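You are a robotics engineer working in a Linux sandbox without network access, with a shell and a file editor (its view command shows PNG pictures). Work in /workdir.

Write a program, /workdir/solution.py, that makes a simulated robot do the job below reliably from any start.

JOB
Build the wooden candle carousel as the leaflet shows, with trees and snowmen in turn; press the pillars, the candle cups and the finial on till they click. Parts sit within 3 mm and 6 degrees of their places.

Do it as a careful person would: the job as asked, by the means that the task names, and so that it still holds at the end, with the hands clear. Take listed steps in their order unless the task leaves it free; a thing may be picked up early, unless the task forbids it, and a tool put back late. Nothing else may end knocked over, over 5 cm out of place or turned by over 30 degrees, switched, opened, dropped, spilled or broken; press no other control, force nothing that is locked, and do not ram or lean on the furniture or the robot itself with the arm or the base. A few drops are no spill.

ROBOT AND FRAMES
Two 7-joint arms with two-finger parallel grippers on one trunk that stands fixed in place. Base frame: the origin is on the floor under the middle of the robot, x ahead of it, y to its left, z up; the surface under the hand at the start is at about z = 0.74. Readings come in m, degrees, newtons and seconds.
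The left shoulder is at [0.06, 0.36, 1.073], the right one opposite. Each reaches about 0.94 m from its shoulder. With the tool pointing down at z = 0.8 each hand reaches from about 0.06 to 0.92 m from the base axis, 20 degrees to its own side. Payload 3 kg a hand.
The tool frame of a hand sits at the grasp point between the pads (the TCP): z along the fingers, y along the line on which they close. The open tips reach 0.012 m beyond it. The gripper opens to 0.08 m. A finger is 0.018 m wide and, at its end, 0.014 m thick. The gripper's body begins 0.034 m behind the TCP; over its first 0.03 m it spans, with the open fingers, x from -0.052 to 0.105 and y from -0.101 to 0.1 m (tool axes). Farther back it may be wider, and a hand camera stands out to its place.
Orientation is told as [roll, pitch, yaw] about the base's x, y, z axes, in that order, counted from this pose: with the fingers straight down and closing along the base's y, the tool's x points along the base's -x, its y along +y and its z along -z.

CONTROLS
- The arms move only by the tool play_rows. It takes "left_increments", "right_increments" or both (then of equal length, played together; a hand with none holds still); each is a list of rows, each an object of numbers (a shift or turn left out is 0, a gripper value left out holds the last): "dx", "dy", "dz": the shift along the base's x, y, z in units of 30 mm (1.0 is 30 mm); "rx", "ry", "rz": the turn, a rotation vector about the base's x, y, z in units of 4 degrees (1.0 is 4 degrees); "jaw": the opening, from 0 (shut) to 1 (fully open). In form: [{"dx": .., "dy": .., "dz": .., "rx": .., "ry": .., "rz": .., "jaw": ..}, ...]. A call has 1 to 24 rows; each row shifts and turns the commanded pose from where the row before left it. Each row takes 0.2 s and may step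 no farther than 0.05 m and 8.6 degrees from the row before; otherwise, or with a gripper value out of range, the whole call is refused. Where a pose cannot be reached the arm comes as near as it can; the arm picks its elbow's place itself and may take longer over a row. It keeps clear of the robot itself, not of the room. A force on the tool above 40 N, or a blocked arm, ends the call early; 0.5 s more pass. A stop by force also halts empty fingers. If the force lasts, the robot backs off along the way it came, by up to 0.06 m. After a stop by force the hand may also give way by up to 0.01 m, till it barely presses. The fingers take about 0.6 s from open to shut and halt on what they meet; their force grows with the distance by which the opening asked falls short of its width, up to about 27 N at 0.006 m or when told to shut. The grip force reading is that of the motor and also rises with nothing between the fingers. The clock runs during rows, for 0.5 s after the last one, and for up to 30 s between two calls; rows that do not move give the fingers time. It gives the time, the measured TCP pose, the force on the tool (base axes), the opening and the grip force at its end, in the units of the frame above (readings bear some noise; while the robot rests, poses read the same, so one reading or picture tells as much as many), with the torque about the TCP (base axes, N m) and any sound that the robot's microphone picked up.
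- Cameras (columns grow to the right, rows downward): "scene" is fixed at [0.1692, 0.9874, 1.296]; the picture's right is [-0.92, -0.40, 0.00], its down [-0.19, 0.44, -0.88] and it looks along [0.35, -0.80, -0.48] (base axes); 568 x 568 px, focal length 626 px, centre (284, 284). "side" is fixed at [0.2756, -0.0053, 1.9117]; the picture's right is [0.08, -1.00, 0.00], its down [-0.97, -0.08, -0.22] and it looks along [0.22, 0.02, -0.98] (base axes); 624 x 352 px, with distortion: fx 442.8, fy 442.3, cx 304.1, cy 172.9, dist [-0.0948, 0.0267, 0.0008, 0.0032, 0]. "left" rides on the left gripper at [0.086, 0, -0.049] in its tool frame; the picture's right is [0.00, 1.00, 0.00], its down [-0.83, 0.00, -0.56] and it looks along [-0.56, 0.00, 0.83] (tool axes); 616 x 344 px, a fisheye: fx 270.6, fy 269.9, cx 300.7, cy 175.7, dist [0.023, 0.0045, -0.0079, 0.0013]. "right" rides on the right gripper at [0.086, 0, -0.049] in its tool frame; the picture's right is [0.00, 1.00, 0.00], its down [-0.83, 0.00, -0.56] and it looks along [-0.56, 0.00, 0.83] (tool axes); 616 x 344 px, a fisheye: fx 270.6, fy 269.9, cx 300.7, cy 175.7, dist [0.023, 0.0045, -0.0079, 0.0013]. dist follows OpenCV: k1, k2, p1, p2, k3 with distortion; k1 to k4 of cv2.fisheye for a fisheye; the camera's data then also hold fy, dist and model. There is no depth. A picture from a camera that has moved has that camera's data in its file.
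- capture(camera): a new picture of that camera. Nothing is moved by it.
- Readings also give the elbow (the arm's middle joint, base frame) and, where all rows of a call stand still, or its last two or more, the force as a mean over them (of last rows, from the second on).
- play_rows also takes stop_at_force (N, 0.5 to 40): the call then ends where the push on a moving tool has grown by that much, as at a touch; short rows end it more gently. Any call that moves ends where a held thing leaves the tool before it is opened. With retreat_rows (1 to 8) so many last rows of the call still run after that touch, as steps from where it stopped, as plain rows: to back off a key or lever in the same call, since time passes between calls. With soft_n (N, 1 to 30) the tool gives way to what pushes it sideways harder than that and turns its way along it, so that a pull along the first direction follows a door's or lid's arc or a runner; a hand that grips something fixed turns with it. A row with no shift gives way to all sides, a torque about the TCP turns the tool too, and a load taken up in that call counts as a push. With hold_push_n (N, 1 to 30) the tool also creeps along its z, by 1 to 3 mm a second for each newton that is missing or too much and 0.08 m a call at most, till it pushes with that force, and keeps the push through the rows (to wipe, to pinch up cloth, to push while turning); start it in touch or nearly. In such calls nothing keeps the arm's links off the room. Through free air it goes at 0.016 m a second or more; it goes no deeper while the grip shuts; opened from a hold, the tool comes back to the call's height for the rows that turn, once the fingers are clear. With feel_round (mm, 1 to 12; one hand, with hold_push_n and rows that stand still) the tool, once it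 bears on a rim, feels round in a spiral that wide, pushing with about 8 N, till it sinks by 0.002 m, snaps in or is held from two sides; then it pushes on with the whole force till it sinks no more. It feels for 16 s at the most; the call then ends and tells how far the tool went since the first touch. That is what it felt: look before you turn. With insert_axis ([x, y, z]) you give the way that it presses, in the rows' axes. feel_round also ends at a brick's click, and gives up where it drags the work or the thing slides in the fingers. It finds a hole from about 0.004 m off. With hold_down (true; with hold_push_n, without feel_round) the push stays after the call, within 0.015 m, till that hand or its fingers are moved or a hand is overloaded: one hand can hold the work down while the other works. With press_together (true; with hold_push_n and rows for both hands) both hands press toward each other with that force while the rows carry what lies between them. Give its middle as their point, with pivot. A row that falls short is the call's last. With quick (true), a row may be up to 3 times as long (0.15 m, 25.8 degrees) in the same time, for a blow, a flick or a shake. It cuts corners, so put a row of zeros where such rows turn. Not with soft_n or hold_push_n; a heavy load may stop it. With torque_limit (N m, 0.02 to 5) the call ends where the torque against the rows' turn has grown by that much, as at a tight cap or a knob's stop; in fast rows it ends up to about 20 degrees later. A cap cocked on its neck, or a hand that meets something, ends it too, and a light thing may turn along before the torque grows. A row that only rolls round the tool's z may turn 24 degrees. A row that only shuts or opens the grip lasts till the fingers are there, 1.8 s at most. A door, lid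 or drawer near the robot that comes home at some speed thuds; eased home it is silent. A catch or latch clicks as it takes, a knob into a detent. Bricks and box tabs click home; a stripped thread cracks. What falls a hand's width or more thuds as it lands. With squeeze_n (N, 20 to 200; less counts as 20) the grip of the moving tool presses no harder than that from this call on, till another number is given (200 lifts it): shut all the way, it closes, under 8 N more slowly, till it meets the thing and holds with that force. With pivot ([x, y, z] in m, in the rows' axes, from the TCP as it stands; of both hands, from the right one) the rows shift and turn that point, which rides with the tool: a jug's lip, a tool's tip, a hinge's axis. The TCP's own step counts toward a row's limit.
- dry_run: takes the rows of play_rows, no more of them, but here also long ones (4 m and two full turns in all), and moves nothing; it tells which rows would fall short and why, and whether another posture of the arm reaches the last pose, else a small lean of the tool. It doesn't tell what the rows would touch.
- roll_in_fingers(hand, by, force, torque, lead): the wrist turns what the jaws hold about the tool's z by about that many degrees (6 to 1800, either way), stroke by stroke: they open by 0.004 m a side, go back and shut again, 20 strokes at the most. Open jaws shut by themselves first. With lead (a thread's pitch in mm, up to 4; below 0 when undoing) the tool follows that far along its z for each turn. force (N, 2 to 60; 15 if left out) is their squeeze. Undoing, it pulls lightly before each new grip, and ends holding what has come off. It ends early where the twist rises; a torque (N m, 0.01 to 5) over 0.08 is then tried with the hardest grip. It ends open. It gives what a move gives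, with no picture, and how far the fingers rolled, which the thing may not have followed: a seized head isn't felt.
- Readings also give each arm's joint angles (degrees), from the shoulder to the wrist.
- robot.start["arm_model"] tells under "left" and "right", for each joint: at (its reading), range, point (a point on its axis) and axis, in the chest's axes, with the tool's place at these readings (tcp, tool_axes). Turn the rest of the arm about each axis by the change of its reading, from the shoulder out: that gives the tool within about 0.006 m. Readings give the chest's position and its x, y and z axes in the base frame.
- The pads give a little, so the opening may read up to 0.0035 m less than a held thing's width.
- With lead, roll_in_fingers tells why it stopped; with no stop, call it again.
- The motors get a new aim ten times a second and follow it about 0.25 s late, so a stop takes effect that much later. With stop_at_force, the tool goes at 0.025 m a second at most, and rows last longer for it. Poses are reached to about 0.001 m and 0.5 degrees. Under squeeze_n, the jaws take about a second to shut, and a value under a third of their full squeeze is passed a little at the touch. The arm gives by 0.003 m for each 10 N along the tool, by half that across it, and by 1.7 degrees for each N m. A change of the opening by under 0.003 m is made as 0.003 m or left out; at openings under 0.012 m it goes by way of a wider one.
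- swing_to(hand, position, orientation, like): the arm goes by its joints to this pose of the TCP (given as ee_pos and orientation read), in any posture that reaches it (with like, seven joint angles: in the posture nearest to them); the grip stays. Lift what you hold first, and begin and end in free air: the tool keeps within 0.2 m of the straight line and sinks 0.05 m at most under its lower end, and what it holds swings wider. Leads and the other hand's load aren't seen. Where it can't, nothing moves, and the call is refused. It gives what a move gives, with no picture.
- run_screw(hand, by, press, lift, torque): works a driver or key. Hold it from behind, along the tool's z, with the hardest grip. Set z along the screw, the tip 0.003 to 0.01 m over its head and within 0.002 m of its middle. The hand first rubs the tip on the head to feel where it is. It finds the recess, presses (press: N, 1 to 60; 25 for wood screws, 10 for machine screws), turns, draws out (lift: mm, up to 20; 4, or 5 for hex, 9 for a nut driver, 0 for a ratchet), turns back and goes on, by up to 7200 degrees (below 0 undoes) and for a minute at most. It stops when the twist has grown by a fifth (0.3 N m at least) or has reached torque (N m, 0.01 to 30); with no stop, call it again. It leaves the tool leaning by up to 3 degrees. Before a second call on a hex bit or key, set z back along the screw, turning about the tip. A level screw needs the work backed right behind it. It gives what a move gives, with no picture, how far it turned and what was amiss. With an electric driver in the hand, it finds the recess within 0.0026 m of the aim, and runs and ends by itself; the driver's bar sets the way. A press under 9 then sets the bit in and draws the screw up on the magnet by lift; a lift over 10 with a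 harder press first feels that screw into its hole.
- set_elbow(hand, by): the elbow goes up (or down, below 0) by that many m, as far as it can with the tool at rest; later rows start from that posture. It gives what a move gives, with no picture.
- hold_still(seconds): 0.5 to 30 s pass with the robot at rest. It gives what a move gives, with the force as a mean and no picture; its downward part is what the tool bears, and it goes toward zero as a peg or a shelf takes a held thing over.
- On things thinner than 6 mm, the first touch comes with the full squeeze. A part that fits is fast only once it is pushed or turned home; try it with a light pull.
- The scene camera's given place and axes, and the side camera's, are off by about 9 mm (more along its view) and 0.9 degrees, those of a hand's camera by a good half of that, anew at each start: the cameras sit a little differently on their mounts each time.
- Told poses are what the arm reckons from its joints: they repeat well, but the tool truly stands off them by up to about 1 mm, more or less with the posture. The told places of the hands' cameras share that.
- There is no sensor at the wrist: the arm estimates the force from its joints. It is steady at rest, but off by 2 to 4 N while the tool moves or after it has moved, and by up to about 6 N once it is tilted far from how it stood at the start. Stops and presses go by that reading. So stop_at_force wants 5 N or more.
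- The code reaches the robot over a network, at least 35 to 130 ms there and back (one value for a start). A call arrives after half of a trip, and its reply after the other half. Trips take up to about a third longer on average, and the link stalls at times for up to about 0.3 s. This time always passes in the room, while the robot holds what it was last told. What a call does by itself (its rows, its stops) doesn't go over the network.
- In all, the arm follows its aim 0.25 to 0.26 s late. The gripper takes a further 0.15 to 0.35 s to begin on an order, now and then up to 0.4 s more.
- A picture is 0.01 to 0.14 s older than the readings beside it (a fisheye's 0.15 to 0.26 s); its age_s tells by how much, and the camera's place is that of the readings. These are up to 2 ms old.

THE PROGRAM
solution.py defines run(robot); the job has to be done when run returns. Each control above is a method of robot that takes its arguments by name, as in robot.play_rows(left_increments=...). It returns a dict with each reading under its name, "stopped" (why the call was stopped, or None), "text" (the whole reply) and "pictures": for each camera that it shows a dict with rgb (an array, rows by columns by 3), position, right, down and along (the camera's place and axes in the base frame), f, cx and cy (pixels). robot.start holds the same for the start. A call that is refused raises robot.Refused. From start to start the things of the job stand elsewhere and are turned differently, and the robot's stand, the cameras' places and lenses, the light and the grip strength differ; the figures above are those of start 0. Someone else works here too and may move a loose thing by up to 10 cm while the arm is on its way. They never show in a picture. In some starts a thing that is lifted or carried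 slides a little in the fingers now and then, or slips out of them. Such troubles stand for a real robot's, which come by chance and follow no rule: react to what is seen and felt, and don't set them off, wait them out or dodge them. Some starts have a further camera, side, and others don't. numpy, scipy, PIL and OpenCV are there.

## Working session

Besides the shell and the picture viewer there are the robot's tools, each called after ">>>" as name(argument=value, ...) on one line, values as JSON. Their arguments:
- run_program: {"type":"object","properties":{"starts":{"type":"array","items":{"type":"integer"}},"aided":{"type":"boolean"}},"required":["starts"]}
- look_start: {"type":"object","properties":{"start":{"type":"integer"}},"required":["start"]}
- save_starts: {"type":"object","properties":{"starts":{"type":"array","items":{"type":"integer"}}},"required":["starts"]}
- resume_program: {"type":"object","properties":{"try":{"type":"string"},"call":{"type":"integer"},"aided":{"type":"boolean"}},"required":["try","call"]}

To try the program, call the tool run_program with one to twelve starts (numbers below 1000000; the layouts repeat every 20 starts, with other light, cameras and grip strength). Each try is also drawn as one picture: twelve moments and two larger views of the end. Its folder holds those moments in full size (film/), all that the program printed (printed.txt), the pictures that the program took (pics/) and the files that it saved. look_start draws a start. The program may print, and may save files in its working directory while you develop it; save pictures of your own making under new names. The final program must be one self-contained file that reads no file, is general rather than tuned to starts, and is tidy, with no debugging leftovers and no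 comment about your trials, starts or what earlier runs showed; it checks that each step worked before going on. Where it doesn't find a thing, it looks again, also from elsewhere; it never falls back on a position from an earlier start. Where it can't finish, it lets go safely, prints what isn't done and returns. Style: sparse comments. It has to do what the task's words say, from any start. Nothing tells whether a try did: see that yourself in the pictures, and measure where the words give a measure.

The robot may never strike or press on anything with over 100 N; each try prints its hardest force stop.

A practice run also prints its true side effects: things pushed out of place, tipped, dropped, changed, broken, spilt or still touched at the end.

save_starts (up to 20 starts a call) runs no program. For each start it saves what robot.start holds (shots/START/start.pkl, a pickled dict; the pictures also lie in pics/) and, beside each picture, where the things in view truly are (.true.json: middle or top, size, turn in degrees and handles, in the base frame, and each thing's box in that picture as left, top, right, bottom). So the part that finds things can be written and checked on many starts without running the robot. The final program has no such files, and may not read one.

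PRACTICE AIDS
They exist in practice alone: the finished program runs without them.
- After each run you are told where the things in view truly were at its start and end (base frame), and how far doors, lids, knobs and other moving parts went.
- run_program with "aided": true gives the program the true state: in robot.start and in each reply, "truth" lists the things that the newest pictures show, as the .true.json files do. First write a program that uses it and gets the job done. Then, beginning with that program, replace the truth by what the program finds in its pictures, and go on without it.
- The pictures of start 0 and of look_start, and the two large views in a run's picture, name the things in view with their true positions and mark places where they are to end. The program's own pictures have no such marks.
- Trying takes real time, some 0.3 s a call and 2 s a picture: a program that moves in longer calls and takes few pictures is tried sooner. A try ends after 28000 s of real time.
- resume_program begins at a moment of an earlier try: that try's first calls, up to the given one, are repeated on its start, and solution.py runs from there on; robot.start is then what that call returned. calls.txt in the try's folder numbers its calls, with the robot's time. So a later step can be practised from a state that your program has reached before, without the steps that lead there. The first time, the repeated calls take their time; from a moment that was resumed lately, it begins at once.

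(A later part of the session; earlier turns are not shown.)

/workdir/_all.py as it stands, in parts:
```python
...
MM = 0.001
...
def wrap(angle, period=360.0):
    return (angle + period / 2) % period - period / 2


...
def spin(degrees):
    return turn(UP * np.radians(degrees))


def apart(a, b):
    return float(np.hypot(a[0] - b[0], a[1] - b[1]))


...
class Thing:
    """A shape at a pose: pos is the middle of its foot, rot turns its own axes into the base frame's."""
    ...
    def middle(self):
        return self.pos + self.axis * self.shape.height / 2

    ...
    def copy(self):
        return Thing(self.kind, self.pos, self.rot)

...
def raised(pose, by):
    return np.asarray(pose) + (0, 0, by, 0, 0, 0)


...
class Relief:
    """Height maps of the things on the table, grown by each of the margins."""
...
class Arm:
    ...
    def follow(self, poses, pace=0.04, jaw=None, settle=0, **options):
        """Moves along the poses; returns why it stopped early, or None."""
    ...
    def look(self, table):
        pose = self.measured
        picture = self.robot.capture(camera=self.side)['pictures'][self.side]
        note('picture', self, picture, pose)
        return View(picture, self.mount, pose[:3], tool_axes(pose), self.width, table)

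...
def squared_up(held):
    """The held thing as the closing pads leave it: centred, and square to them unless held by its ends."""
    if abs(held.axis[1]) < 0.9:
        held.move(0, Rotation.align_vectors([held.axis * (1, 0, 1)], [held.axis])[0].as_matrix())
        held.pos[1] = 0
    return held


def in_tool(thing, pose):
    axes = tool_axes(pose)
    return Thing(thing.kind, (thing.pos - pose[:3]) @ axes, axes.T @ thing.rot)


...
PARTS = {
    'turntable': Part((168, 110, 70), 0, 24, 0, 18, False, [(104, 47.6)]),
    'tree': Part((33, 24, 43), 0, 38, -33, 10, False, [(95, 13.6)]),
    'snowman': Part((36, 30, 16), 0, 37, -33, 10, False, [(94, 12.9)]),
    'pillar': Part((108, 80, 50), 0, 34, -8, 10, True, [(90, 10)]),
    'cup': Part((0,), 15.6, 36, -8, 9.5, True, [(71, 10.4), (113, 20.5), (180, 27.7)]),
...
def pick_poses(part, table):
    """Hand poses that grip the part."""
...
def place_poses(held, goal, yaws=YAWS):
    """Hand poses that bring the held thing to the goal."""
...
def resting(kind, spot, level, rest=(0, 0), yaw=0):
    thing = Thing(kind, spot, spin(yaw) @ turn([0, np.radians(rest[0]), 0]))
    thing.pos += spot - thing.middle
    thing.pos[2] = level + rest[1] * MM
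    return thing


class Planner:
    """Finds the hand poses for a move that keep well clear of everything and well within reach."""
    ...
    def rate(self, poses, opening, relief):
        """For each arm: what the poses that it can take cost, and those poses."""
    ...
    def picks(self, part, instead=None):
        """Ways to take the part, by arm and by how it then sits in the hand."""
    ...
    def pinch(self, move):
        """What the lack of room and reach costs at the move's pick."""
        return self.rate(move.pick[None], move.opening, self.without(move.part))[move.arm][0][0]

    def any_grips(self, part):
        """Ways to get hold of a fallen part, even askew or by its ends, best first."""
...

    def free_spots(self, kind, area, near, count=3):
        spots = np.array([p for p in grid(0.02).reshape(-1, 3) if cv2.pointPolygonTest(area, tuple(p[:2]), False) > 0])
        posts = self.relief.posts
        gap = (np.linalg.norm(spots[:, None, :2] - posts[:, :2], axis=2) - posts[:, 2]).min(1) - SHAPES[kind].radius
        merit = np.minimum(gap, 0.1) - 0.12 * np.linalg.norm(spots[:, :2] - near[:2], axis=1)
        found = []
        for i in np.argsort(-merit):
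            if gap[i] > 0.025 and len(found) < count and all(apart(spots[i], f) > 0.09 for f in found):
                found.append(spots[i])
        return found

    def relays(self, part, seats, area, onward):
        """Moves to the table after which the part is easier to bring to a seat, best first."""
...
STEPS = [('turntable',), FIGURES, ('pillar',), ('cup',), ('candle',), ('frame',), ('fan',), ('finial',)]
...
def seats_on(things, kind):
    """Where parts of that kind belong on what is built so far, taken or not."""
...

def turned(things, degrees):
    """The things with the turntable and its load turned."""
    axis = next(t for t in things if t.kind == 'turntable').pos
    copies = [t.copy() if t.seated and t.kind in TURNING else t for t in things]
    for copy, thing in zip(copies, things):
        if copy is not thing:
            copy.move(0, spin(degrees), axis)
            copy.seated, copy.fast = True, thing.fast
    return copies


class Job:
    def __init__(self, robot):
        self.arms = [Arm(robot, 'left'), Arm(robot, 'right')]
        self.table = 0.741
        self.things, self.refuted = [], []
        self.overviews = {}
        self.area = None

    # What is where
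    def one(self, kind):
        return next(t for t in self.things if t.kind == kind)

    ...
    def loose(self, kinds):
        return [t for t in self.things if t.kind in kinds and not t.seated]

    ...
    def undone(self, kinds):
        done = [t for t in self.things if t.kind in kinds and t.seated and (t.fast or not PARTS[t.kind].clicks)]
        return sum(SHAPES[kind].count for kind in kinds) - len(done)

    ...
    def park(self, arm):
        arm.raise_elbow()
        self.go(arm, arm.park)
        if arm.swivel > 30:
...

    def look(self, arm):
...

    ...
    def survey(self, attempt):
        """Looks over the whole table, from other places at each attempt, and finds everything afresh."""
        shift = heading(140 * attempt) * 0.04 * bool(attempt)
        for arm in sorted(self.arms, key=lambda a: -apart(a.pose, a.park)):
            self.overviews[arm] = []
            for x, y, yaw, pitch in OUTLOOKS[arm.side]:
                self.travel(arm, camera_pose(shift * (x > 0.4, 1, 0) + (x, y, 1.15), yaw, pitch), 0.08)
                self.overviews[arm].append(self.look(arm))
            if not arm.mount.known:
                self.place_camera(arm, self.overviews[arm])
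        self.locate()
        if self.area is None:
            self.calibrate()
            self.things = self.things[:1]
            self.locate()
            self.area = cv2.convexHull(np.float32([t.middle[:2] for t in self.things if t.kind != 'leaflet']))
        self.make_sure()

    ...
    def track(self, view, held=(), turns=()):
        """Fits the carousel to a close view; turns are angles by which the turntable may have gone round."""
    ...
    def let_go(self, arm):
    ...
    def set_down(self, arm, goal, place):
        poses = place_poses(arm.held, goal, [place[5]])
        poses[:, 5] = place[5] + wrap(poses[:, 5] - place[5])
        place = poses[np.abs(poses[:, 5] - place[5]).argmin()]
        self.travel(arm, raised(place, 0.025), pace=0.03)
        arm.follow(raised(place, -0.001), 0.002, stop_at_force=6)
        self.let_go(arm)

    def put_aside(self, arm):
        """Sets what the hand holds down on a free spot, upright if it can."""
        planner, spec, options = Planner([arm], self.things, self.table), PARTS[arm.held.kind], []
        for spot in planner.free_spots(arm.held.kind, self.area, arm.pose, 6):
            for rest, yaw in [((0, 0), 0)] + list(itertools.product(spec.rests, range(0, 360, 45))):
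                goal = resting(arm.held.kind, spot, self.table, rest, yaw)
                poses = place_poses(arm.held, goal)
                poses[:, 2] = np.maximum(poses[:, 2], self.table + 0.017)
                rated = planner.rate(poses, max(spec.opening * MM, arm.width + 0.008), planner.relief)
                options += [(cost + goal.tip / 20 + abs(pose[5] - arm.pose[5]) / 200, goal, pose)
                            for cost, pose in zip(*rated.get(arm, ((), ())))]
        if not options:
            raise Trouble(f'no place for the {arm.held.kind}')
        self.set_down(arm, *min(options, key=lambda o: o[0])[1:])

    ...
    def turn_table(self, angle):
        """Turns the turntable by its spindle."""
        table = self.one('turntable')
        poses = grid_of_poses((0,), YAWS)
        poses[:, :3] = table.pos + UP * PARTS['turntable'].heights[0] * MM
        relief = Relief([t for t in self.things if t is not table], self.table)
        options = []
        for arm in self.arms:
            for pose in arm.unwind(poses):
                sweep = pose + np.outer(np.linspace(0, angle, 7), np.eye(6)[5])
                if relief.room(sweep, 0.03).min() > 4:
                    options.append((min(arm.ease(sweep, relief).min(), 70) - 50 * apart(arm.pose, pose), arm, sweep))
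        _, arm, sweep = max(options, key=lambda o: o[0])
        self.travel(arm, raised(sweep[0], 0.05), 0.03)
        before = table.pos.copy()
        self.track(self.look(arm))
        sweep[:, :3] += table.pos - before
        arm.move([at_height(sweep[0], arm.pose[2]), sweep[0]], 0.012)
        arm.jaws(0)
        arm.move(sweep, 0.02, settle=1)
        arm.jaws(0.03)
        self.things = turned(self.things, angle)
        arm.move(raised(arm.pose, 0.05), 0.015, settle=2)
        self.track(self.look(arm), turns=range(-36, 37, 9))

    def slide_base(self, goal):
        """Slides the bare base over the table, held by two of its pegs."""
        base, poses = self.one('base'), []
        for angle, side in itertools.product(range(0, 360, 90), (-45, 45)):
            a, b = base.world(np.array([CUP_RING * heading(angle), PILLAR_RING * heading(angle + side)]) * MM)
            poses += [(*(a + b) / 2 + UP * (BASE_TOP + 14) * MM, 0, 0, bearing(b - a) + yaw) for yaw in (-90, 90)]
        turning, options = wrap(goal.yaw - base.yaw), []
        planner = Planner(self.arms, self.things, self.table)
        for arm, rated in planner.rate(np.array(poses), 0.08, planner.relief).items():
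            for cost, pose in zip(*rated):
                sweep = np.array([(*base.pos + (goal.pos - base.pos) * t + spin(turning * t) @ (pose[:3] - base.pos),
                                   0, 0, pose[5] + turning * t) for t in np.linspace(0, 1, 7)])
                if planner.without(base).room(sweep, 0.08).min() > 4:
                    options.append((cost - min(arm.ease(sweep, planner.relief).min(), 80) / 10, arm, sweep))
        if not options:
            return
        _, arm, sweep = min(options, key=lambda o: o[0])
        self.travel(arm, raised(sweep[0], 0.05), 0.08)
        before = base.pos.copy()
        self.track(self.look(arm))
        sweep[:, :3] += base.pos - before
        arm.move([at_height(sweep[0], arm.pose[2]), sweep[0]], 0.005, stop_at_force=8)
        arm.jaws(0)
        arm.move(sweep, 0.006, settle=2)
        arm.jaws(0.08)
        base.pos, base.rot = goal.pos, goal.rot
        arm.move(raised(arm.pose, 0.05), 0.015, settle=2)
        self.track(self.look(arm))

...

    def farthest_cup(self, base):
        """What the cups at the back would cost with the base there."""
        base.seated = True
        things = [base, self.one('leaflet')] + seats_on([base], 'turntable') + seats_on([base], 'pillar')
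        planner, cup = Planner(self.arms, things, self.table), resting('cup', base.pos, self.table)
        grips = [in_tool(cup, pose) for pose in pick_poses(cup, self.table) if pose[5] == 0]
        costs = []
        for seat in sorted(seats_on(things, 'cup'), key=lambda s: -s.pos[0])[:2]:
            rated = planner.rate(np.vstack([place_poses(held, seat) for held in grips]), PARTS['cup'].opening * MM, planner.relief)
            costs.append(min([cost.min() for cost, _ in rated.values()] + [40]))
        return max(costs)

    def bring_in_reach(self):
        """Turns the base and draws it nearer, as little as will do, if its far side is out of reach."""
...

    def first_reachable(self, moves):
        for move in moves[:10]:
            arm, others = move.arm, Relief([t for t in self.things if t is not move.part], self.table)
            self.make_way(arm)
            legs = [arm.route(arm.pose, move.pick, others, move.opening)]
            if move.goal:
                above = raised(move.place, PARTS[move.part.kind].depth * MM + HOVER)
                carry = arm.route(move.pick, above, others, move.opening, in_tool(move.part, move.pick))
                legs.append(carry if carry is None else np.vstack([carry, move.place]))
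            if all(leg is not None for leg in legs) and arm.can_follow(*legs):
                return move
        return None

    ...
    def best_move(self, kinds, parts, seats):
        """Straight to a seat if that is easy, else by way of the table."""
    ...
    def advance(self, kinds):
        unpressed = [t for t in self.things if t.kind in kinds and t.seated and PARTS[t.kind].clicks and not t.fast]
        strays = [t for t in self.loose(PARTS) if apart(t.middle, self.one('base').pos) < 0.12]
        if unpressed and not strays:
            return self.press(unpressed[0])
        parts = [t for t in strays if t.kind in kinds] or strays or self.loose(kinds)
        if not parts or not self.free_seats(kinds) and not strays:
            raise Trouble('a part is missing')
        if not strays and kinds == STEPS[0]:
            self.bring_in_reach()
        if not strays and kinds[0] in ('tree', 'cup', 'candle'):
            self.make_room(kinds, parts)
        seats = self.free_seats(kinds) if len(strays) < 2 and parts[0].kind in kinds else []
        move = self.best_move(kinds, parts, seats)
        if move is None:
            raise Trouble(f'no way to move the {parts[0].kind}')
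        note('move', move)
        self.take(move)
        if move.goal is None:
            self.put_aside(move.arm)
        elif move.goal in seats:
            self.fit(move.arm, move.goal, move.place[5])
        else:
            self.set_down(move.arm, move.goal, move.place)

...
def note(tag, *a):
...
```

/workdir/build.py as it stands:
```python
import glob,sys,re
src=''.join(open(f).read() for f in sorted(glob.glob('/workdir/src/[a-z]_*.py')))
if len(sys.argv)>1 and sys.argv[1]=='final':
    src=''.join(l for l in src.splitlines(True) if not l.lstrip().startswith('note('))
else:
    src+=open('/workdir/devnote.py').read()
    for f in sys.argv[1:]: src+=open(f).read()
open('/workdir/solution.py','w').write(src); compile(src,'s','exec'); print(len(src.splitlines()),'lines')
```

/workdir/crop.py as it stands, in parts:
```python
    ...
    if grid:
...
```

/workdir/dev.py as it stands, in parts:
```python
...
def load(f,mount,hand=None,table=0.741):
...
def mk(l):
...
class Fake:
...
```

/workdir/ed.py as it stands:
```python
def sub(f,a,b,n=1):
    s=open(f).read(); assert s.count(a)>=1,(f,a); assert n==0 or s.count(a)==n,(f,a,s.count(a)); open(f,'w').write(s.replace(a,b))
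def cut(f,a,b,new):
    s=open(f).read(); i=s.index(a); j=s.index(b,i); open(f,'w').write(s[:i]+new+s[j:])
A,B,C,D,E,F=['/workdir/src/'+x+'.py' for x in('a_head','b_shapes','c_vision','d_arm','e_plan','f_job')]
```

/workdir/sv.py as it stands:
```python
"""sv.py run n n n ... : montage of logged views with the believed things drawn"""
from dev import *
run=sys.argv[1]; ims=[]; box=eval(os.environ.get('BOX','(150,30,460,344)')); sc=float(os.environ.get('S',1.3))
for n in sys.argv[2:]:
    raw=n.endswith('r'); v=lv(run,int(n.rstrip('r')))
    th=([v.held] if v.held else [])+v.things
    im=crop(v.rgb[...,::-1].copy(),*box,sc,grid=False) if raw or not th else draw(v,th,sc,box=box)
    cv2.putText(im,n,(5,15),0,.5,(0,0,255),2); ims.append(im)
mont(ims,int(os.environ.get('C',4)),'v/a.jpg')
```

>>> run_program(starts=[116,130,117,118,119,128])

```text
start 116: the program ran to its end; ended at 2730 s after 1554 calls; force stops 0; side effects: none; picture: runs/010_start116/film.png
truly, at the start (base frame, m): carousel base middle [0.684, 0.087, 0.761], turned -94.0 degrees; carousel turntable middle [0.819, 0.285, 0.835], turned 148.0 degrees; wooden snowman middle [0.484, -0.031, 0.77], turned -103.0 degrees; red candle middle [0.61, -0.158, 0.779], turned -91.0 degrees; wooden fir tree middle [0.817, -0.155, 0.771], turned -91.0 degrees; red candle middle [0.609, -0.218, 0.779], turned -91.0 degrees; wooden snowman middle [0.844, -0.023, 0.77], turned -39.0 degrees; red candle middle [0.608, -0.278, 0.779], turned -91.0 degrees; wooden fir tree middle [0.539, -0.34, 0.771], turned -95.0 degrees; red candle middle [0.608, -0.338, 0.779], turned -91.0 degrees; carousel top frame middle [0.815, 0.476, 0.751], turned -172.0 degrees; carousel fan middle [0.564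, 0.456, 0.757], turned 150.0 degrees; carousel pillar middle [0.674, -0.159, 0.81], turned -91.0 degrees; candle cup middle [0.722, -0.089, 0.754], turned -56.0 degrees; carousel pillar middle [0.673, -0.219, 0.81], turned -91.0 degrees; candle cup middle [0.522, 0.058, 0.754], turned -83.0 degrees
truly, at the end (base frame, m): carousel base middle [0.736, 0.127, 0.761], turned -78.0 degrees; carousel turntable middle [0.736, 0.127, 0.86], turned 66.0 degrees; wooden snowman middle [0.766, 0.114, 0.804], turned -147.0 degrees; red candle middle [0.61, -0.158, 0.779], turned -91.0 degrees; wooden fir tree middle [0.724, 0.098, 0.805], turned -92.0 degrees; red candle middle [0.609, -0.218, 0.779], turned -91.0 degrees; wooden snowman middle [0.707, 0.14, 0.804], turned -48.0 degrees; red candle middle [0.608, -0.278, 0.779], turned -91.0 degrees; wooden fir tree middle [0.749, 0.156, 0.805], turned 100.0 degrees; red candle middle [0.608, -0.338, 0.779], turned -91.0 degrees; carousel top frame middle [0.815, 0.476, 0.751], turned -172.0 degrees; carousel fan middle [0.564, 0.456, 0.757], turned 150.0 degrees; carousel pillar middle [0.772, 0.182, 0.825], turned -115.0 degrees; candle cup middle [0.65, 0.108, 0.776], turned -58.0 degrees; carousel pillar middle [0.701, 0.071, 0.825], turned -113.0 degrees; candle cup middle [0.755, 0.041, 0.776], turned -106.0 degrees
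the carousel is not where it was; looking again
the cup is not where it was; looking again
the cup is not where it was; looking again
the cup is not where it was; looking again
the cup is not where it was; looking again
the cup is not where it was; looking again
Not done: cup, candle, frame, fan, finial

start 130: the program ran to its end; ended at 1110 s after 583 calls; force stops 0; side effects: none; picture: runs/010_start130/film.png
truly, at the start (base frame, m): carousel base middle [0.676, 0.097, 0.761], turned -88.0 degrees; carousel turntable middle [0.808, 0.297, 0.835], turned 87.0 degrees; wooden snowman middle [0.823, -0.229, 0.77], turned 109.0 degrees; red candle middle [0.678, -0.11, 0.779], turned -90.0 degrees; wooden fir tree middle [0.52, -0.449, 0.771], turned 10.0 degrees; red candle middle [0.678, -0.17, 0.779], turned -90.0 degrees; wooden snowman middle [0.469, 0.01, 0.77], turned 23.0 degrees; red candle middle [0.678, -0.23, 0.779], turned -90.0 degrees; wooden fir tree middle [0.541, -0.201, 0.771], turned -120.0 degrees; red candle middle [0.678, -0.29, 0.779], turned -90.0 degrees; carousel top frame middle [0.797, 0.476, 0.751], turned 91.0 degrees; carousel fan middle [0.605, 0.513, 0.757], turned 178.0 degrees; carousel pillar middle [0.742, -0.11, 0.81], turned -90.0 degrees; candle cup middle [0.521, 0.066, 0.754], turned -81.0 degrees; carousel pillar middle [0.742, -0.17, 0.81], turned -90.0 degrees; candle cup middle [0.506, -0.128, 0.754], turned 126.0 degrees
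truly, at the end (base frame, m): carousel base middle [0.676, 0.096, 0.761], turned -63.0 degrees; carousel turntable middle [0.676, 0.096, 0.86], turned 127.0 degrees; wooden snowman middle [0.701, 0.115, 0.804], turned 145.0 degrees; red candle middle [0.755, 0.136, 0.81], turned 161.0 degrees; wooden fir tree middle [0.695, 0.07, 0.805], turned 51.0 degrees; red candle middle [0.636, 0.175, 0.81], turned -99.0 degrees; wooden snowman middle [0.651, 0.076, 0.804], turned -68.0 degrees; red candle middle [0.716, 0.017, 0.81], turned -89.0 degrees; wooden fir tree middle [0.657, 0.121, 0.805], turned -79.0 degrees; red candle middle [0.597, 0.056, 0.81], turned -127.0 degrees; carousel top frame middle [0.676, 0.097, 0.888], turned 27.0 degrees; carousel fan middle [0.676, 0.095, 0.929], turned -180.0 degrees; carousel pillar middle [0.696, 0.159, 0.825], turned -125.0 degrees; candle cup middle [0.754, 0.136, 0.776], turned -94.0 degrees; carousel pillar middle [0.739, 0.076, 0.825], turned -89.0 degrees; candle cup middle [0.636, 0.174, 0.776], turned 155.0 degrees
The carousel is built.

start 117: the program ran to its end; ended at 1142 s after 622 calls; force stops 0; side effects: none; picture: runs/010_start117/film.png
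truly, at the start (base frame, m): carousel base middle [0.564, 0.13, 0.761], turned -95.0 degrees; carousel turntable middle [0.648, 0.343, 0.835], turned -103.0 degrees; wooden snowman middle [0.383, 0.266, 0.77], turned 27.0 degrees; red candle middle [0.578, -0.06, 0.779], turned -90.0 degrees; wooden fir tree middle [0.735, -0.221, 0.771], turned 33.0 degrees; red candle middle [0.578, -0.12, 0.779], turned -90.0 degrees; wooden snowman middle [0.389, 0.069, 0.77], turned -123.0 degrees; red candle middle [0.578, -0.18, 0.779], turned -90.0 degrees; wooden fir tree middle [0.513, -0.125, 0.771], turned -47.0 degrees; red candle middle [0.578, -0.24, 0.779], turned -90.0 degrees; carousel top frame middle [0.726, 0.521, 0.751], turned -89.0 degrees; carousel fan middle [0.448, 0.566, 0.757], turned -151.0 degrees; carousel pillar middle [0.642, -0.06, 0.81], turned -90.0 degrees; candle cup middle [0.489, -0.287, 0.754], turned -144.0 degrees; carousel pillar middle [0.642, -0.12, 0.81], turned -90.0 degrees; candle cup middle [0.502, -0.357, 0.754], turned -84.0 degrees
truly, at the end (base frame, m): carousel base middle [0.563, 0.13, 0.761], turned -95.0 degrees; carousel turntable middle [0.563, 0.13, 0.86], turned -160.0 degrees; wooden snowman middle [0.593, 0.141, 0.804], turned -19.0 degrees; red candle middle [0.475, 0.138, 0.81], turned -66.0 degrees; wooden fir tree middle [0.574, 0.1, 0.805], turned 22.0 degrees; red candle middle [0.651, 0.122, 0.81], turned -66.0 degrees; wooden snowman middle [0.533, 0.119, 0.804], turned 130.0 degrees; red candle middle [0.571, 0.218, 0.81], turned -90.0 degrees; wooden fir tree middle [0.552, 0.16, 0.805], turned -118.0 degrees; red candle middle [0.555, 0.042, 0.81], turned -114.0 degrees; carousel top frame middle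 [0.564, 0.13, 0.888], turned 175.0 degrees; carousel fan middle [0.563, 0.13, 0.929], turned -150.0 degrees; carousel pillar middle [0.521, 0.181, 0.825], turned -88.0 degrees; candle cup middle [0.555, 0.042, 0.776], turned 145.0 degrees; carousel pillar middle [0.614, 0.172, 0.825], turned -89.0 degrees; candle cup middle [0.476, 0.138, 0.776], turned 172.0 degrees
The carousel is built.

start 118: the program ran to its end; ended at 1575 s after 808 calls; force stops 0; side effects: none; picture: runs/010_start118/film.png
truly, at the start (base frame, m): carousel base middle [0.62, 0.09, 0.761], turned -90.0 degrees; carousel turntable middle [0.707, 0.292, 0.835], turned -92.0 degrees; wooden snowman middle [0.408, 0.072, 0.77], turned -44.0 degrees; red candle middle [0.607, -0.13, 0.779], turned -90.0 degrees; wooden fir tree middle [0.506, -0.279, 0.771], turned -128.0 degrees; red candle middle [0.608, -0.19, 0.779], turned -90.0 degrees; wooden snowman middle [0.463, 0.063, 0.77], turned 4.0 degrees; red candle middle [0.608, -0.25, 0.779], turned -90.0 degrees; wooden fir tree middle [0.74, -0.296, 0.771], turned -73.0 degrees; red candle middle [0.608, -0.31, 0.779], turned -90.0 degrees; carousel top frame middle [0.757, 0.456, 0.751], turned 63.0 degrees; carousel fan middle [0.497, 0.365, 0.757], turned -59.0 degrees; carousel pillar middle [0.671, -0.13, 0.81], turned -90.0 degrees; candle cup middle [0.43, -0.093, 0.754], turned 51.0 degrees; carousel pillar middle [0.672, -0.19, 0.81], turned -90.0 degrees; candle cup middle [0.74, -0.065, 0.754], turned -1.0 degrees
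truly, at the end (base frame, m): carousel base middle [0.619, 0.091, 0.761], turned -90.0 degrees; carousel turntable middle [0.619, 0.09, 0.86], turned -171.0 degrees; wooden snowman middle [0.65, 0.095, 0.804], turned -87.0 degrees; red candle middle [0.707, 0.091, 0.81], turned -127.0 degrees; wooden fir tree middle [0.624, 0.059, 0.805], turned -15.0 degrees; red candle middle [0.619, 0.179, 0.81], turned -89.0 degrees; wooden snowman middle [0.587, 0.085, 0.804], turned -110.0 degrees; red candle middle [0.618, 0.002, 0.81], turned -89.0 degrees; wooden fir tree middle [0.614, 0.122, 0.805], turned -75.0 degrees; red candle middle [0.53, 0.091, 0.81], turned 175.0 degrees; carousel top frame middle [0.619, 0.091, 0.888], turned 0.0 degrees; carousel fan middle [0.619, 0.09, 0.929], turned -59.0 degrees; carousel pillar middle [0.665, 0.137, 0.825], turned -113.0 degrees; candle cup middle [0.707, 0.091, 0.776], turned 51.0 degrees; carousel pillar middle [0.665, 0.044, 0.825], turned -90.0 degrees; candle cup middle [0.531, 0.091, 0.776], turned -1.0 degrees
no way to move the finial; looking again
no way to move the finial; looking again
no way to move the finial; looking again
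no way to move the finial; looking again
no way to move the finial; looking again
no way to move the finial; looking again
no way to move the finial; looking again
no way to move the finial; looking again
Not done: finial

start 119: the program ran to its end; ended at 1038 s after 570 calls; force stops 0; side effects: none; picture: runs/010_start119/film.png
truly, at the start (base frame, m): carousel base middle [0.524, 0.11, 0.761], turned -62.0 degrees; carousel turntable middle [0.582, 0.329, 0.835], turned -87.0 degrees; wooden snowman middle [0.317, -0.02, 0.77], turned -142.0 degrees; red candle middle [0.555, -0.091, 0.779], turned -85.0 degrees; wooden fir tree middle [0.43, -0.166, 0.771], turned 3.0 degrees; red candle middle [0.56, -0.15, 0.779], turned -85.0 degrees; wooden snowman middle [0.326, 0.158, 0.77], turned -91.0 degrees; red candle middle [0.565, -0.21, 0.779], turned -85.0 degrees; wooden fir tree middle [0.474, -0.072, 0.771], turned -73.0 degrees; red candle middle [0.57, -0.27, 0.779], turned -85.0 degrees; carousel top frame middle [0.736, 0.479, 0.751], turned -22.0 degrees; carousel fan middle [0.379, 0.431, 0.757], turned -108.0 degrees; carousel pillar middle [0.619, -0.085, 0.81], turned -85.0 degrees; candle cup middle [0.32, 0.247, 0.754], turned 171.0 degrees; carousel pillar middle [0.624, -0.145, 0.81], turned -85.0 degrees; candle cup middle [0.38, -0.116, 0.754], turned -62.0 degrees
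truly, at the end (base frame, m): carousel base middle [0.522, 0.11, 0.761], turned -62.0 degrees; carousel turntable middle [0.521, 0.11, 0.86], turned 136.0 degrees; wooden snowman middle [0.499, 0.087, 0.804], turned 82.0 degrees; red candle middle [0.6, 0.151, 0.81], turned -85.0 degrees; wooden fir tree middle [0.498, 0.132, 0.805], turned -158.0 degrees; red candle middle [0.443, 0.069, 0.81], turned -37.0 degrees; wooden snowman middle [0.544, 0.133, 0.804], turned -92.0 degrees; red candle middle [0.48, 0.188, 0.81], turned -85.0 degrees; wooden fir tree middle [0.544, 0.088, 0.805], turned -133.0 degrees; red candle middle [0.563, 0.032, 0.81], turned -85.0 degrees; carousel top frame middle [0.522, 0.111, 0.888], turned -62.0 degrees; carousel fan middle [0.521, 0.11, 0.929], turned -110.0 degrees; carousel pillar middle [0.541, 0.173, 0.825], turned -86.0 degrees; candle cup middle [0.444, 0.069, 0.776], turned 168.0 degrees; carousel pillar middle [0.459, 0.129, 0.825], turned -85.0 degrees; candle cup middle [0.6, 0.151, 0.776], turned -62.0 degrees
The carousel is built.

start 128: the program ran to its end; ended at 1166 s after 610 calls; force stops 0; side effects: none; picture: runs/010_start128/film.png
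truly, at the start (base frame, m): carousel base middle [0.692, 0.177, 0.761], turned -113.0 degrees; carousel turntable middle [0.764, 0.401, 0.835], turned -80.0 degrees; wooden snowman middle [0.565, -0.101, 0.77], turned -91.0 degrees; red candle middle [0.678, -0.01, 0.779], turned -90.0 degrees; wooden fir tree middle [0.833, -0.172, 0.771], turned 172.0 degrees; red candle middle [0.678, -0.07, 0.779], turned -90.0 degrees; wooden snowman middle [0.465, -0.006, 0.77], turned 63.0 degrees; red candle middle [0.678, -0.13, 0.779], turned -90.0 degrees; wooden fir tree middle [0.613, -0.07, 0.771], turned -25.0 degrees; red candle middle [0.678, -0.19, 0.779], turned -90.0 degrees; carousel top frame middle [0.774, 0.639, 0.751], turned -131.0 degrees; carousel fan middle [0.538, 0.554, 0.757], turned 144.0 degrees; carousel pillar middle [0.742, -0.01, 0.81], turned -90.0 degrees; candle cup middle [0.494, 0.058, 0.754], turned -159.0 degrees; carousel pillar middle [0.742, -0.07, 0.81], turned -90.0 degrees; candle cup middle [0.486, -0.069, 0.754], turned 64.0 degrees
truly, at the end (base frame, m): carousel base middle [0.693, 0.177, 0.761], turned -112.0 degrees; carousel turntable middle [0.692, 0.177, 0.86], turned 165.0 degrees; wooden snowman middle [0.662, 0.185, 0.804], turned 140.0 degrees; red candle middle [0.774, 0.143, 0.81], turned -102.0 degrees; wooden fir tree middle [0.684, 0.146, 0.805], turned 123.0 degrees; red candle middle [0.611, 0.211, 0.81], turned -66.0 degrees; wooden snowman middle [0.723, 0.168, 0.804], turned -18.0 degrees; red candle middle [0.726, 0.259, 0.81], turned -138.0 degrees; wooden fir tree middle [0.701, 0.207, 0.805], turned -124.0 degrees; red candle middle [0.659, 0.095, 0.81], turned -90.0 degrees; carousel top frame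 middle [0.692, 0.176, 0.888], turned -112.0 degrees; carousel fan middle [0.692, 0.176, 0.929], turned 144.0 degrees; carousel pillar middle [0.667, 0.238, 0.825], turned -77.0 degrees; candle cup middle [0.726, 0.258, 0.776], turned -146.0 degrees; carousel pillar middle [0.753, 0.203, 0.825], turned -173.0 degrees; candle cup middle [0.774, 0.144, 0.776], turned 63.0 degrees
The carousel is built.
```

```bash
cd /workdir; python3 lg.py 010_start116 | cut -c1-190 | head -40; grep -h "reach \[" runs/010*/log.txt | cut -c1-200; python3 lg.py 010_start118 | cut -c1-250 | tail -4; grep "found finial" runs/010_start118*/log.txt | cut -c1-100 | head -4
```

```text
010_start116
 #1
   ex 4 <562 237 749 tip85 -1> [0.95 <562 238 749 tip84 -1> 0.95 <562 238 749 tip84 -1> 0.95 <562 238 749 tip84 -1>] t.03 !! the carousel is not where it was
290 l turntable c0.4 p-8/-8: #38 P-0.0 C0.8 [0.5 -0.4 -0.7] 0.4
318 l snowman c1.2 p-33/-33: #43 P0.9 C0.9 [0.3 0.5 1.3] 0.1
362 r tree c3.6 p-36/-36: #48 P0.4 C0.8 [-0.3 0.0 0.5] 0.4
399 r snowman c4.1 p-36/-36: #53 P0.3 C0.9 [0.3 -0.2 0.5] 0.1
467 r tree c3.6 p-30/-30: #60 P0.5 C0.8 [0.3 0.1 -0.2] 0.5
498 r pillar c0.2 p-8/-8: #65 P1.1 !snap17 C0.8 [-0.2 -0.4 0.4] 0.1
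542 l pillar c0.7 p-16/-16: #70 P1.2 !snap17 C0.7 [-0.1 0.1 0.2] 0.1
589 r pillar c1.5 p-24/-24: #75 P0.9 !snap18 C0.8 [-0.3 -0.5 0.1] 0.1
627 r pillar c1.2 p-8/-8: #80
660 l pillar c1.2 p-8/-8: #82 P1.2 !snap16 C0.8 [-0.0 -0.4 -0.0] 0.4
700 l cup c0.4 p-8/-8: #87 h.69 SLID0.9 [-0.0 0.2 1.1] [-1.0 1.4 -0.0] SLID0.8 [0.6 -0.1 -1.0] [-0.0 0.7 0.0] P1.0 !snap27 C0.9 [-0.2 -0.1 0.8] 0.5
751 r cup c0.3 p-8/-8: #92 P1.6 !snap10 C0.9 [0.1 -0.3 0.3] 0.3
787 r cup c2.2 p-36/-36: #97 P1.4 !snap18 C0.9 [-0.0 0.4 0.2] 0.0
834 l cup c0.0 p0/0: GRIP42 #102 SLID0.9 [0.9 0.5 -0.2] [0.1 2.1 -0.0]
862 l cup c0.0 p0/0: GRIP42 #104
882 l cup c0.0 p0/0: GRIP42 #106
903 l cup c0.0 p0/0: GRIP42 #108
923 l cup c0.0 p0/0: GRIP42 #110
944 l cup c0.0 p0/0: GRIP42 #112
963 l cup c0.0 p0/0: GRIP42 #114
982 l cup c0.0 p0/0: GRIP42 #116
1001 l cup c0.0 p0/0: GRIP42 #118 at0.24 !! the cup is not where it was
   ex 4 <500 -161 769 tip173 136> [0.86 <499 -159 740 tip0 0> 0.85 <499 -159 740 tip0 0> 0.66 <498 -160 740 tip3 54>]
1105 l cup c0.0 p0/0: GRIP42 #133 SLID0.9 [0.8 0.4 -0.5] [-0.1 1.6 -0.0]
1132 l cup c0.0 p0/0: GRIP42 #135
1152 l cup c0.0 p0/0: GRIP42 #137
1172 l cup c0.0 p0/0: GRIP42 #139
1192 l cup c0.0 p0/0: GRIP42 #141
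1213 l cup c0.0 p0/0: GRIP42 #143
1232 l cup c0.0 p0/0: GRIP42 #145
1251 l cup c0.0 p0/0: GRIP42 #147
1271 l cup c0.0 p0/0: GRIP42 #149
1291 l cup c0.0 p0/0: GRIP42 #151
1311 l cup c0.0 p0/0: GRIP42 #153 at0.37 h.23 SLID0.9 [4.4 0.3 -7.1] [0.0 2.7 0.0]
1331 l cup c0.0 p0/0: GRIP42 #155 at0.12 !! the cup is not where it was
1409 l cup c0.0 p0/0: GRIP42 #166
1436 l cup c0.0 p0/0: GRIP42 #168
188.3 reach [4.15 <base 664.3 87.2 740.8 tip0.0 112.0 S> 4.71 <base 684.3 87.2 740.8 tip0.0 112.0 S> 6.14 <base 664.3 87.2 740.8 tip0.0 72.0 S>] 40
250.0 reach [18.12 <base 728.7 132.1 741.0 tip0.0 111.0 S> 40 <base 768.7 132.1 741.0 tip0.0 85.0 S> 42.00 <base 768.7 132.1 741.0 tip0.0 85.0 S>] 40
209.5 reach [0.00 <base 563.1 130.2 742.1 tip0.0 85.1 S>] 0.00
188.9 reach [0.64 <base 620.6 89.6 741.6 tip0.0 0.0 S>] 0.64
187.2 reach [0.00 <base 522.6 109.1 742.0 tip0.0 28.0 S>] 0.00
190.7 reach [2.43 <base 691.7 176.2 742.7 tip0.0 67.3 S>] 2.43
182.2 reach [3.61 <base 675.1 96.4 742.1 tip0.0 27.6 S> 3.94 <base 655.1 96.4 742.1 tip0.0 27.6 S> 4.62 <base 655.1 96.4 742.1 tip0.0 15.6 S>] 40
899 l candle c0.4 p-16/-16: #106 P0.6 C0.9 [0.0 0.3 1.1] 0.1
940 r candle c0.8 p-8/-8: #111 P1.1 C0.9 [-0.0 0.1 -0.2] 0.7
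983 l frame c1.3 p-16/-16: #116 h.67 P-0.1 C0.8 [0.3 -0.3 -0.2] 0.1
1025 l fan c0.8 p8/8: #121 P-1.0 C0.8 [-0.1 -0.3 -1.7] 0.1 !! no way to move the finial !! no way to move the finial !! no way to move the finial !! no way to move the finial !! no way to move the finial !! no way to move the finial !! no way to move
55.3 found finial [0.96 <finial 802.2 160.4 748.7 tip83.7 -152.7>]
141.9 found finial [0.96 <finial 802.0 160.6 749.8 tip84.0 -152.3>]
1127.8 found finial [1.04 <finial 802.0 159.9 749.8 tip83.2 -154.4>]
1196.6 found finial [1.02 <finial 801.9 160.0 749.6 tip82.8 -154.8>]
```

```bash
cd /workdir; grep -h "at pick" runs/010_start116*/log.txt | awk '$4<0.5' | cut -c1-130; BOX='(200,40,420,300)' S=1.5 C=5 python3 sv.py 010_start116 116 118 118r 153 155
```

```text
1004.2 at pick 0.24 <cup 499.5 -159.4 745.9 tip0.0 0.0> <cup 497.5 -159.0 745.4 tip0.0 0.0>
1314.5 at pick 0.37 <cup 539.9 -20.0 747.2 tip0.0 0.0> <cup 537.7 -19.8 746.5 tip0.0 0.0>
1334.4 at pick 0.12 <cup 500.0 -119.6 747.1 tip0.0 0.0> <cup 501.4 -119.5 747.0 tip0.0 0.0>
1630.7 at pick 0.21 <cup 499.3 -160.3 746.9 tip0.0 0.0> <cup 497.4 -160.4 746.5 tip0.0 0.0>
1981.3 at pick 0.49 <cup 500.0 -120.0 746.8 tip0.0 0.0> <cup 497.6 -119.7 746.1 tip0.0 0.0>
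2002.0 at pick 0.28 <cup 600.1 -19.6 747.1 tip0.0 0.0> <cup 598.0 -19.6 746.5 tip0.0 0.0>
2552.2 at pick 0.25 <cup 500.5 -120.4 746.7 tip0.0 0.0> <cup 499.6 -120.6 746.5 tip0.0 0.0>
```

View /workdir/v/a.jpg

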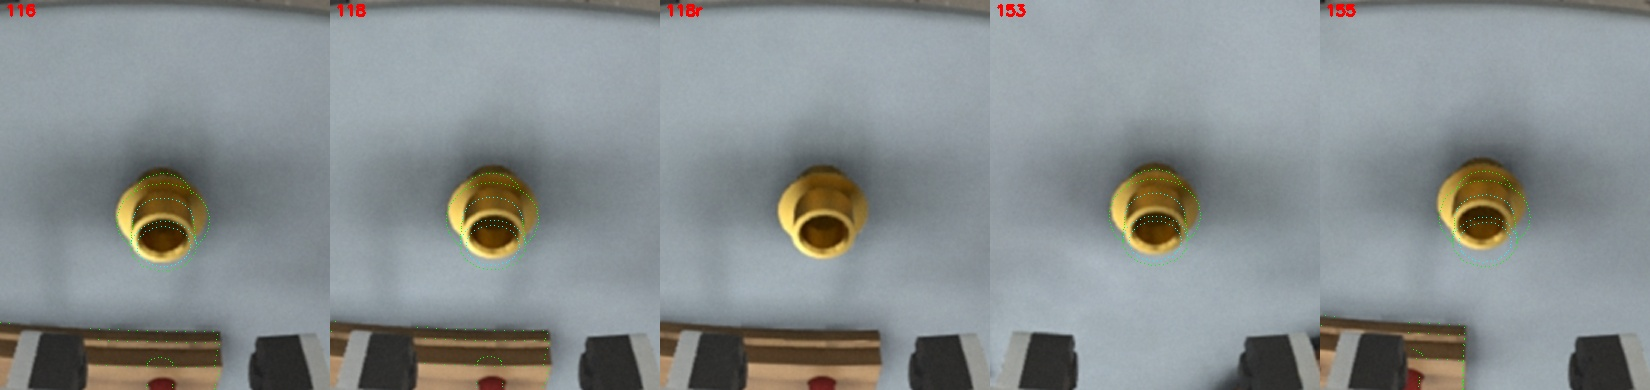

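```bash
cd /workdir; python3 - <<'X'
from ed import *
sub(F,'''        arm.follow(raised(place, -0.001), 0.002, stop_at_force=6)
        self.let_go(arm)
''','''        arm.follow(raised(place, -0.001), 0.002, stop_at_force=6)
        self.let_go(arm).pos[2] = goal.pos[2]
''')
sub(F,"        self.area = None\n","        self.area = self.home = None\n")
sub(F,"            self.area = cv2.convexHull","            self.home = self.things[0].copy()\n            self.area = cv2.convexHull")
cut(F,"    def farthest_cup(self","    def first_reachable(self",'''    def far_side(self, base):
        """What placing the cups at the back would cost with the base there."""
        base.seated = True
        things = foreseen([base, self.one('leaflet')], ('cup',))
        planner, cup = Planner(self.arms, things, self.table), resting('cup', base.pos, self.table)
        grips = [in_tool(cup, pose) for pose in pick_poses(cup, self.table) if pose[5] == 0]
        costs = []
        for seat in sorted(seats_on(things, 'cup'), key=lambda s: -s.pos[0])[:2]:
            poses = np.vstack([place_poses(held, seat) for held in grips])
            rated = planner.rate(poses, PARTS['cup'].opening * MM, planner.relief)
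            costs.append(min([cost.min() for cost, _ in rated.values()] + [40]))
        return max(costs)

    def handier_places(self):
        """Poses for the base, best first, that bring its far side within reach and stray little from where it stood."""
        base = self.one('base')
        cost, posts, options = self.far_side(base.copy()), Relief(self.things[1:], self.table).posts, []
        starts = [base] + [self.home] * (apart(base.pos, self.home.pos) > 0.01) if cost > 5 else []
        for start, shift, angle in itertools.product(starts, (0, 0.02, 0.04, 0.07, 0.1), (0, -14, 14, -26, 26, -45, 45)):
            goal = Thing('base', start.pos - (shift, 0, 0), start.rot @ spin(angle))
            way = np.linspace(base.pos, goal.pos, 8)[:, None, :2]
            gaps = (np.linalg.norm(posts[:, :2] - way, axis=2) - posts[:, 2]).min(1) - base.shape.radius
            if gaps.min() >= min(gaps[0], 0.012):
                stray = max(apart(goal.pos, self.home.pos) / 0.045, abs(wrap(goal.yaw - self.home.yaw)) / 28)
                options.append((self.far_side(goal) + 2 + stray + 8 * (stray > 1), goal))
        note('reach', [x for o in sorted(options, key=lambda o: o[0])[:3] for x in o], cost)
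        return [goal for total, goal in sorted(options, key=lambda o: o[0]) if total < cost]

    def fetch_early(self):
        """A move to a better spot for a part that the growing carousel would shut in, or None."""
        now = Planner(self.arms, self.things, self.table)
        for kinds in STEPS[1:]:
            later = Planner(self.arms, foreseen(self.things, kinds), self.table)
            for part in self.loose(kinds):
                cost = min([picks[:, 0].min() for _, picks in later.picks(part).values()] + [40])
                if cost > 5:
                    move = self.first_reachable(now.relays(part, seats_on(later.things, part.kind), self.area, later))
                    move = move or self.first_reachable(now.any_grips(part)[::3])
                    note('early', part, cost, move and now.pinch(move))
                    if move and now.pinch(move) < cost - 3:
                        return move
        return None

''')
sub(F,'''def turned(things''','''def foreseen(things, kinds):
    """The things as they will stand when that step comes."""
    earlier = sum(STEPS[:STEPS.index(kinds)], ())
    things = [t for t in things if t.kind not in earlier]
    for kind in earlier:
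        for seat in seats_on(things, kind):
            seat.seated = True
            things.append(seat)
    return things


def turned(things''')
sub(F,'''        if not options:
            return
        _, arm, sweep = min(options''','''        if not options:
            return False
        _, arm, sweep = min(options''')
sub(F,'''        arm.move(raised(arm.pose, 0.05), 0.015, settle=2)
        self.track(self.look(arm))
''','''        arm.move(raised(arm.pose, 0.05), 0.015, settle=2)
        self.track(self.look(arm))
        return True
''')
sub(F,'"""Slides the bare base over the table, held by two of its pegs."""','"""Slides the bare base over the table, held by two of its pegs; False if no arm can."""')
sub(F,'''        if not strays and kinds == STEPS[0]:
            self.bring_in_reach()
''','''        move = None
        if not strays and kinds == STEPS[0]:
            if any(map(self.slide_base, self.handier_places())):
                return
            move = self.fetch_early()
''')
sub(F,"        move = self.best_move(kinds, parts, seats)\n","        move = move or self.best_move(kinds, parts, seats)\n")
sub(E,'''        merit = np.minimum(gap, 0.1) - 0.12 * np.linalg.norm(spots[:, :2] - near[:2], axis=1)
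''','''        behind = np.maximum(spots[:, 0] - min(self.things[0].pos[0] + 0.04, 0.64), 0)
        merit = np.minimum(gap, 0.1) - 0.12 * np.linalg.norm(spots[:, :2] - near[:2], axis=1) - 0.4 * behind
''')
sub(E,"near, count=3)","near, count=4)")
X
python3 build.py; OMP_NUM_THREADS=1 python3 t21.py 010_start116 010_start117 010_start118 > o1.txt 2>&1 & sleep 3; OMP_NUM_THREADS=1 python3 t21.py 010_start119 010_start128 010_start130 > o2.txt 2>&1; wait; cat o1.txt o2.txt
cat > t10.py <<'E'
"""offline whole-job planning: t10.py WORLD..."""
import os; os.environ.setdefault('NOTE','off')
from dev import *
def sim(s,things=None,quiet=False):
    job=Job(Fake(s%20)); job.things=things or mk(pickle.load(open(f'world{s}.pkl','rb'))); job.home=job.things[0].copy()
    job.area=cv2.convexHull(np.float32([t.middle[:2] for t in job.things if t.kind!='leaflet']))
    out=[]; job.make_way=lambda a:0
    for a in job.arms: a.pose=a.park.copy(); a.can_follow=lambda *l:True
    def take(m):
        job.things.remove(m.part); m.arm.held=squared_up(in_tool(m.part,m.pick)); m.arm.pose=m.pick
        out.append('%s%s%.0f'%(m.part.kind[:3],m.arm.side[0].upper(),m.cost)+'G'*(m.goal is None))
    def fit(arm,seat,yaw):
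        t=seat.copy(); t.seated=t.fast=True; job.things.append(t); arm.held=None; arm.pose=arm.park.copy()
    def set_down(arm,goal,place): job.things.append(goal.copy()); out[-1]='>'+out[-1]; arm.held=None; arm.pose=arm.park.copy()
    def tt(a): job.things=turned(job.things,a); out.append('t%d'%a)
    def sb(g):
        b=job.things[0]; out.append('SLIDE%.0f/%.0f'%(apart(b.pos,g.pos)*1000,wrap(g.yaw-b.yaw))); b.pos,b.rot=g.pos,g.rot; return True
    job.take,job.fit,job.set_down,job.turn_table,job.slide_base=take,fit,set_down,tt,sb
    t0=time.time(); ok=False
    for i in range(36):
        kinds=next((k for k in STEPS if job.undone(k)),None)
        if kinds is None: ok=True; break
        try: job.advance(kinds)
        except Trouble as e: out.append('TROUBLE '+str(e)); break
    if quiet: out=[o for o in out if not o[-1].isdigit() or o[0] in '>S' or (o[0]!='t' or o[1]in'ru') and int(o[4:])>4]
    print(s,'ok' if ok else 'FAIL','%.0fs'%(time.time()-t0),' '.join(out),flush=True); return job
if __name__=='__main__':
    for s in map(int,sys.argv[1:]): sim(s,quiet=True)
E
sed -i "s#^open('/workdir/_all.py','w').write(\(.*\))#_new=\1\nif not os.path.exists('/workdir/_all.py') or open('/workdir/_all.py').read()!=_new: open('/workdir/_all.py','w').write(_new)#" dev.py; python3 -c "import dev"
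(OMP_NUM_THREADS=1 python3 t10.py 100 101 102 103 104 105 106 107 108 109 > o1.txt 2>&1 &  OMP_NUM_THREADS=1 python3 t10.py 110 111 112 113 114 115 116 117 118 119 > o2.txt 2>&1; wait); cat o1.txt o2.txt
```

```text
1941 lines
010_start116 42s first missing [] missing [] BAD [] unsure [] lea0.91 rac0.67 tur0.85 fan0.93 fra0.88 pil0.73 cup0.72 can0.86 tre0.71 sno0.69 fin0.99
010_start117 55s first missing [] missing [] BAD [] unsure [] lea0.95 rac0.53 tur0.81 fan0.92 fra0.83 pil0.67 cup0.68 can0.82 tre0.70 sno0.56 fin0.93
010_start118 45s first missing [] missing [] BAD [] unsure [] lea0.94 rac0.59 tur0.85 fan0.92 fra0.85 pil0.70 cup0.71 can0.85 tre0.71 sno0.66 fin0.96
010_start119 42s first missing [] missing [] BAD [] unsure [] lea0.91 rac0.62 tur0.86 fan0.94 fra0.88 pil0.70 cup0.68 can0.87 tre0.72 sno0.58 fin0.97
010_start128 42s first missing [] missing [] BAD [] unsure [] lea0.92 rac0.64 tur0.85 fan0.94 fra0.88 pil0.77 cup0.68 can0.87 tre0.77 sno0.58 fin0.97
010_start130 46s first missing [] missing [] BAD [] unsure [] lea0.92 rac0.69 tur0.85 fan0.94 fra0.87 pil0.76 cup0.69 can0.87 tre0.73 sno0.71 fin0.98
100 ok 28s >snoR2 finL6
101 ok 21s >finR4
102 ok 23s >treL3
103 ok 23s 
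104 ok 23s 
105 ok 26s >treL2
106 ok 25s >snoR2
107 ok 26s >treR2 >finL4
108 ok 31s >treL2 >treR4
109 ok 24s 
110 ok 26s SLIDE20/26 >snoR5
111 ok 25s >snoL2 >finL4
112 ok 23s 
113 ok 26s >finL6G cupR5 >finL4
114 ok 23s >treL2
115 ok 28s >finL3
116 ok 32s SLIDE20/26 >finL2 snoR5
117 ok 29s >finL7 >treL2
118 ok 29s >finL3
119 ok 24s 
```

```bash
cd /workdir; cat > t24.py <<'E'
from t10 import *
SMALL=('cup','tree','snowman','finial')
def gap(a,others):
    m=a.posts(); p=np.vstack([o.posts() for o in others]); return (np.linalg.norm(m[:,None,:2]-p[:,:2],axis=2)-m[:,None,2]-p[:,2]).min()
if __name__=='__main__':
  for s in range(100,120):
    T=mk(pickle.load(open(f'world{s}.pkl','rb'))); b=T[0]; L=T[1]
    sm=[t for t in T if t.kind in SMALL]; P=np.array([t.middle for t in sm])
    print(s,'leaf %.0f %.0f y%.0f'%(*(L.pos-b.pos)[:2]*1000,L.yaw),'small rel leaf x %.0f..%.0f y %.0f..%.0f'%tuple(1000*np.r_[P[:,0].min()-L.pos[0],P[:,0].max()-L.pos[0],P[:,1].min()-L.pos[1],P[:,1].max()-L.pos[1]]),'gaps',' '.join('%.0f'%g for g in sorted(gap(t,[o for o in T if o is not t])*1000 for t in sm)[:3]),'fin %.0f %.0f gap %.0f'%(*(sm[-1].middle-b.pos)[:2]*1000,1000*gap(sm[-1],[o for o in T if o is not sm[-1]])))
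E
python3 t24.py
```

```text
100 leaf 203 -77 y3 small rel leaf x -425..-57 y -297..148 gaps 24 34 34 fin -222 71 gap 114
101 leaf 178 -13 y-1 small rel leaf x -380..-68 y -474..100 gaps 38 41 44 fin -172 15 gap 44
102 leaf 155 -28 y3 small rel leaf x -408..-55 y -427..-7 gaps 16 22 37 fin -253 -99 gap 49
103 leaf 160 21 y5 small rel leaf x -405..10 y -514..160 gaps 28 37 50 fin -123 181 gap 87
104 leaf 171 -19 y3 small rel leaf x -402..-66 y -444..145 gaps 29 35 41 fin -194 126 gap 44
105 leaf 269 73 y-2 small rel leaf x -397..-8 y -560..106 gaps 21 33 34 fin -21 179 gap 55
106 leaf 310 57 y-1 small rel leaf x -368..11 y -508..148 gaps 27 27 41 fin 53 205 gap 80
107 leaf 233 44 y-3 small rel leaf x -435..-61 y -511..-43 gaps 19 23 23 fin -202 -80 gap 23
108 leaf 186 28 y3 small rel leaf x -411..-42 y -496..108 gaps 28 33 39 fin -205 136 gap 115
109 leaf 317 2 y-2 small rel leaf x -376..-80 y -480..184 gaps 31 31 32 fin -6 186 gap 54
110 leaf 207 -111 y-4 small rel leaf x -414..-60 y -434..260 gaps 33 35 35 fin -150 149 gap 83
111 leaf 231 43 y-2 small rel leaf x -409..-34 y -488..26 gaps 28 28 30 fin -149 69 gap 30
112 leaf 261 -24 y1 small rel leaf x -349..85 y -482..206 gaps 39 39 42 fin 99 181 gap 44
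113 leaf 336 7 y3 small rel leaf x -349..63 y -535..9 gaps 30 30 34 fin 282 16 gap 30
114 leaf 230 -27 y2 small rel leaf x -403..-45 y -462..-22 gaps 25 31 33 fin -150 -49 gap 25
115 leaf 202 -121 y13 small rel leaf x -384..33 y -314..284 gaps 27 27 36 fin 29 163 gap 47
116 leaf 221 -14 y-1 small rel leaf x -422..-61 y -413..164 gaps 32 34 41 fin -104 150 gap 57
117 leaf 242 -46 y2 small rel leaf x -427..-70 y -440..183 gaps 12 12 27 fin -171 88 gap 12
118 leaf 237 -53 y-4 small rel leaf x -449..-71 y -418..116 gaps 31 33 33 fin 166 63 gap 46
119 leaf 200 -107 y-0 small rel leaf x -406..-101 y -380..415 gaps 35 42 42 fin 100 308 gap 35
```

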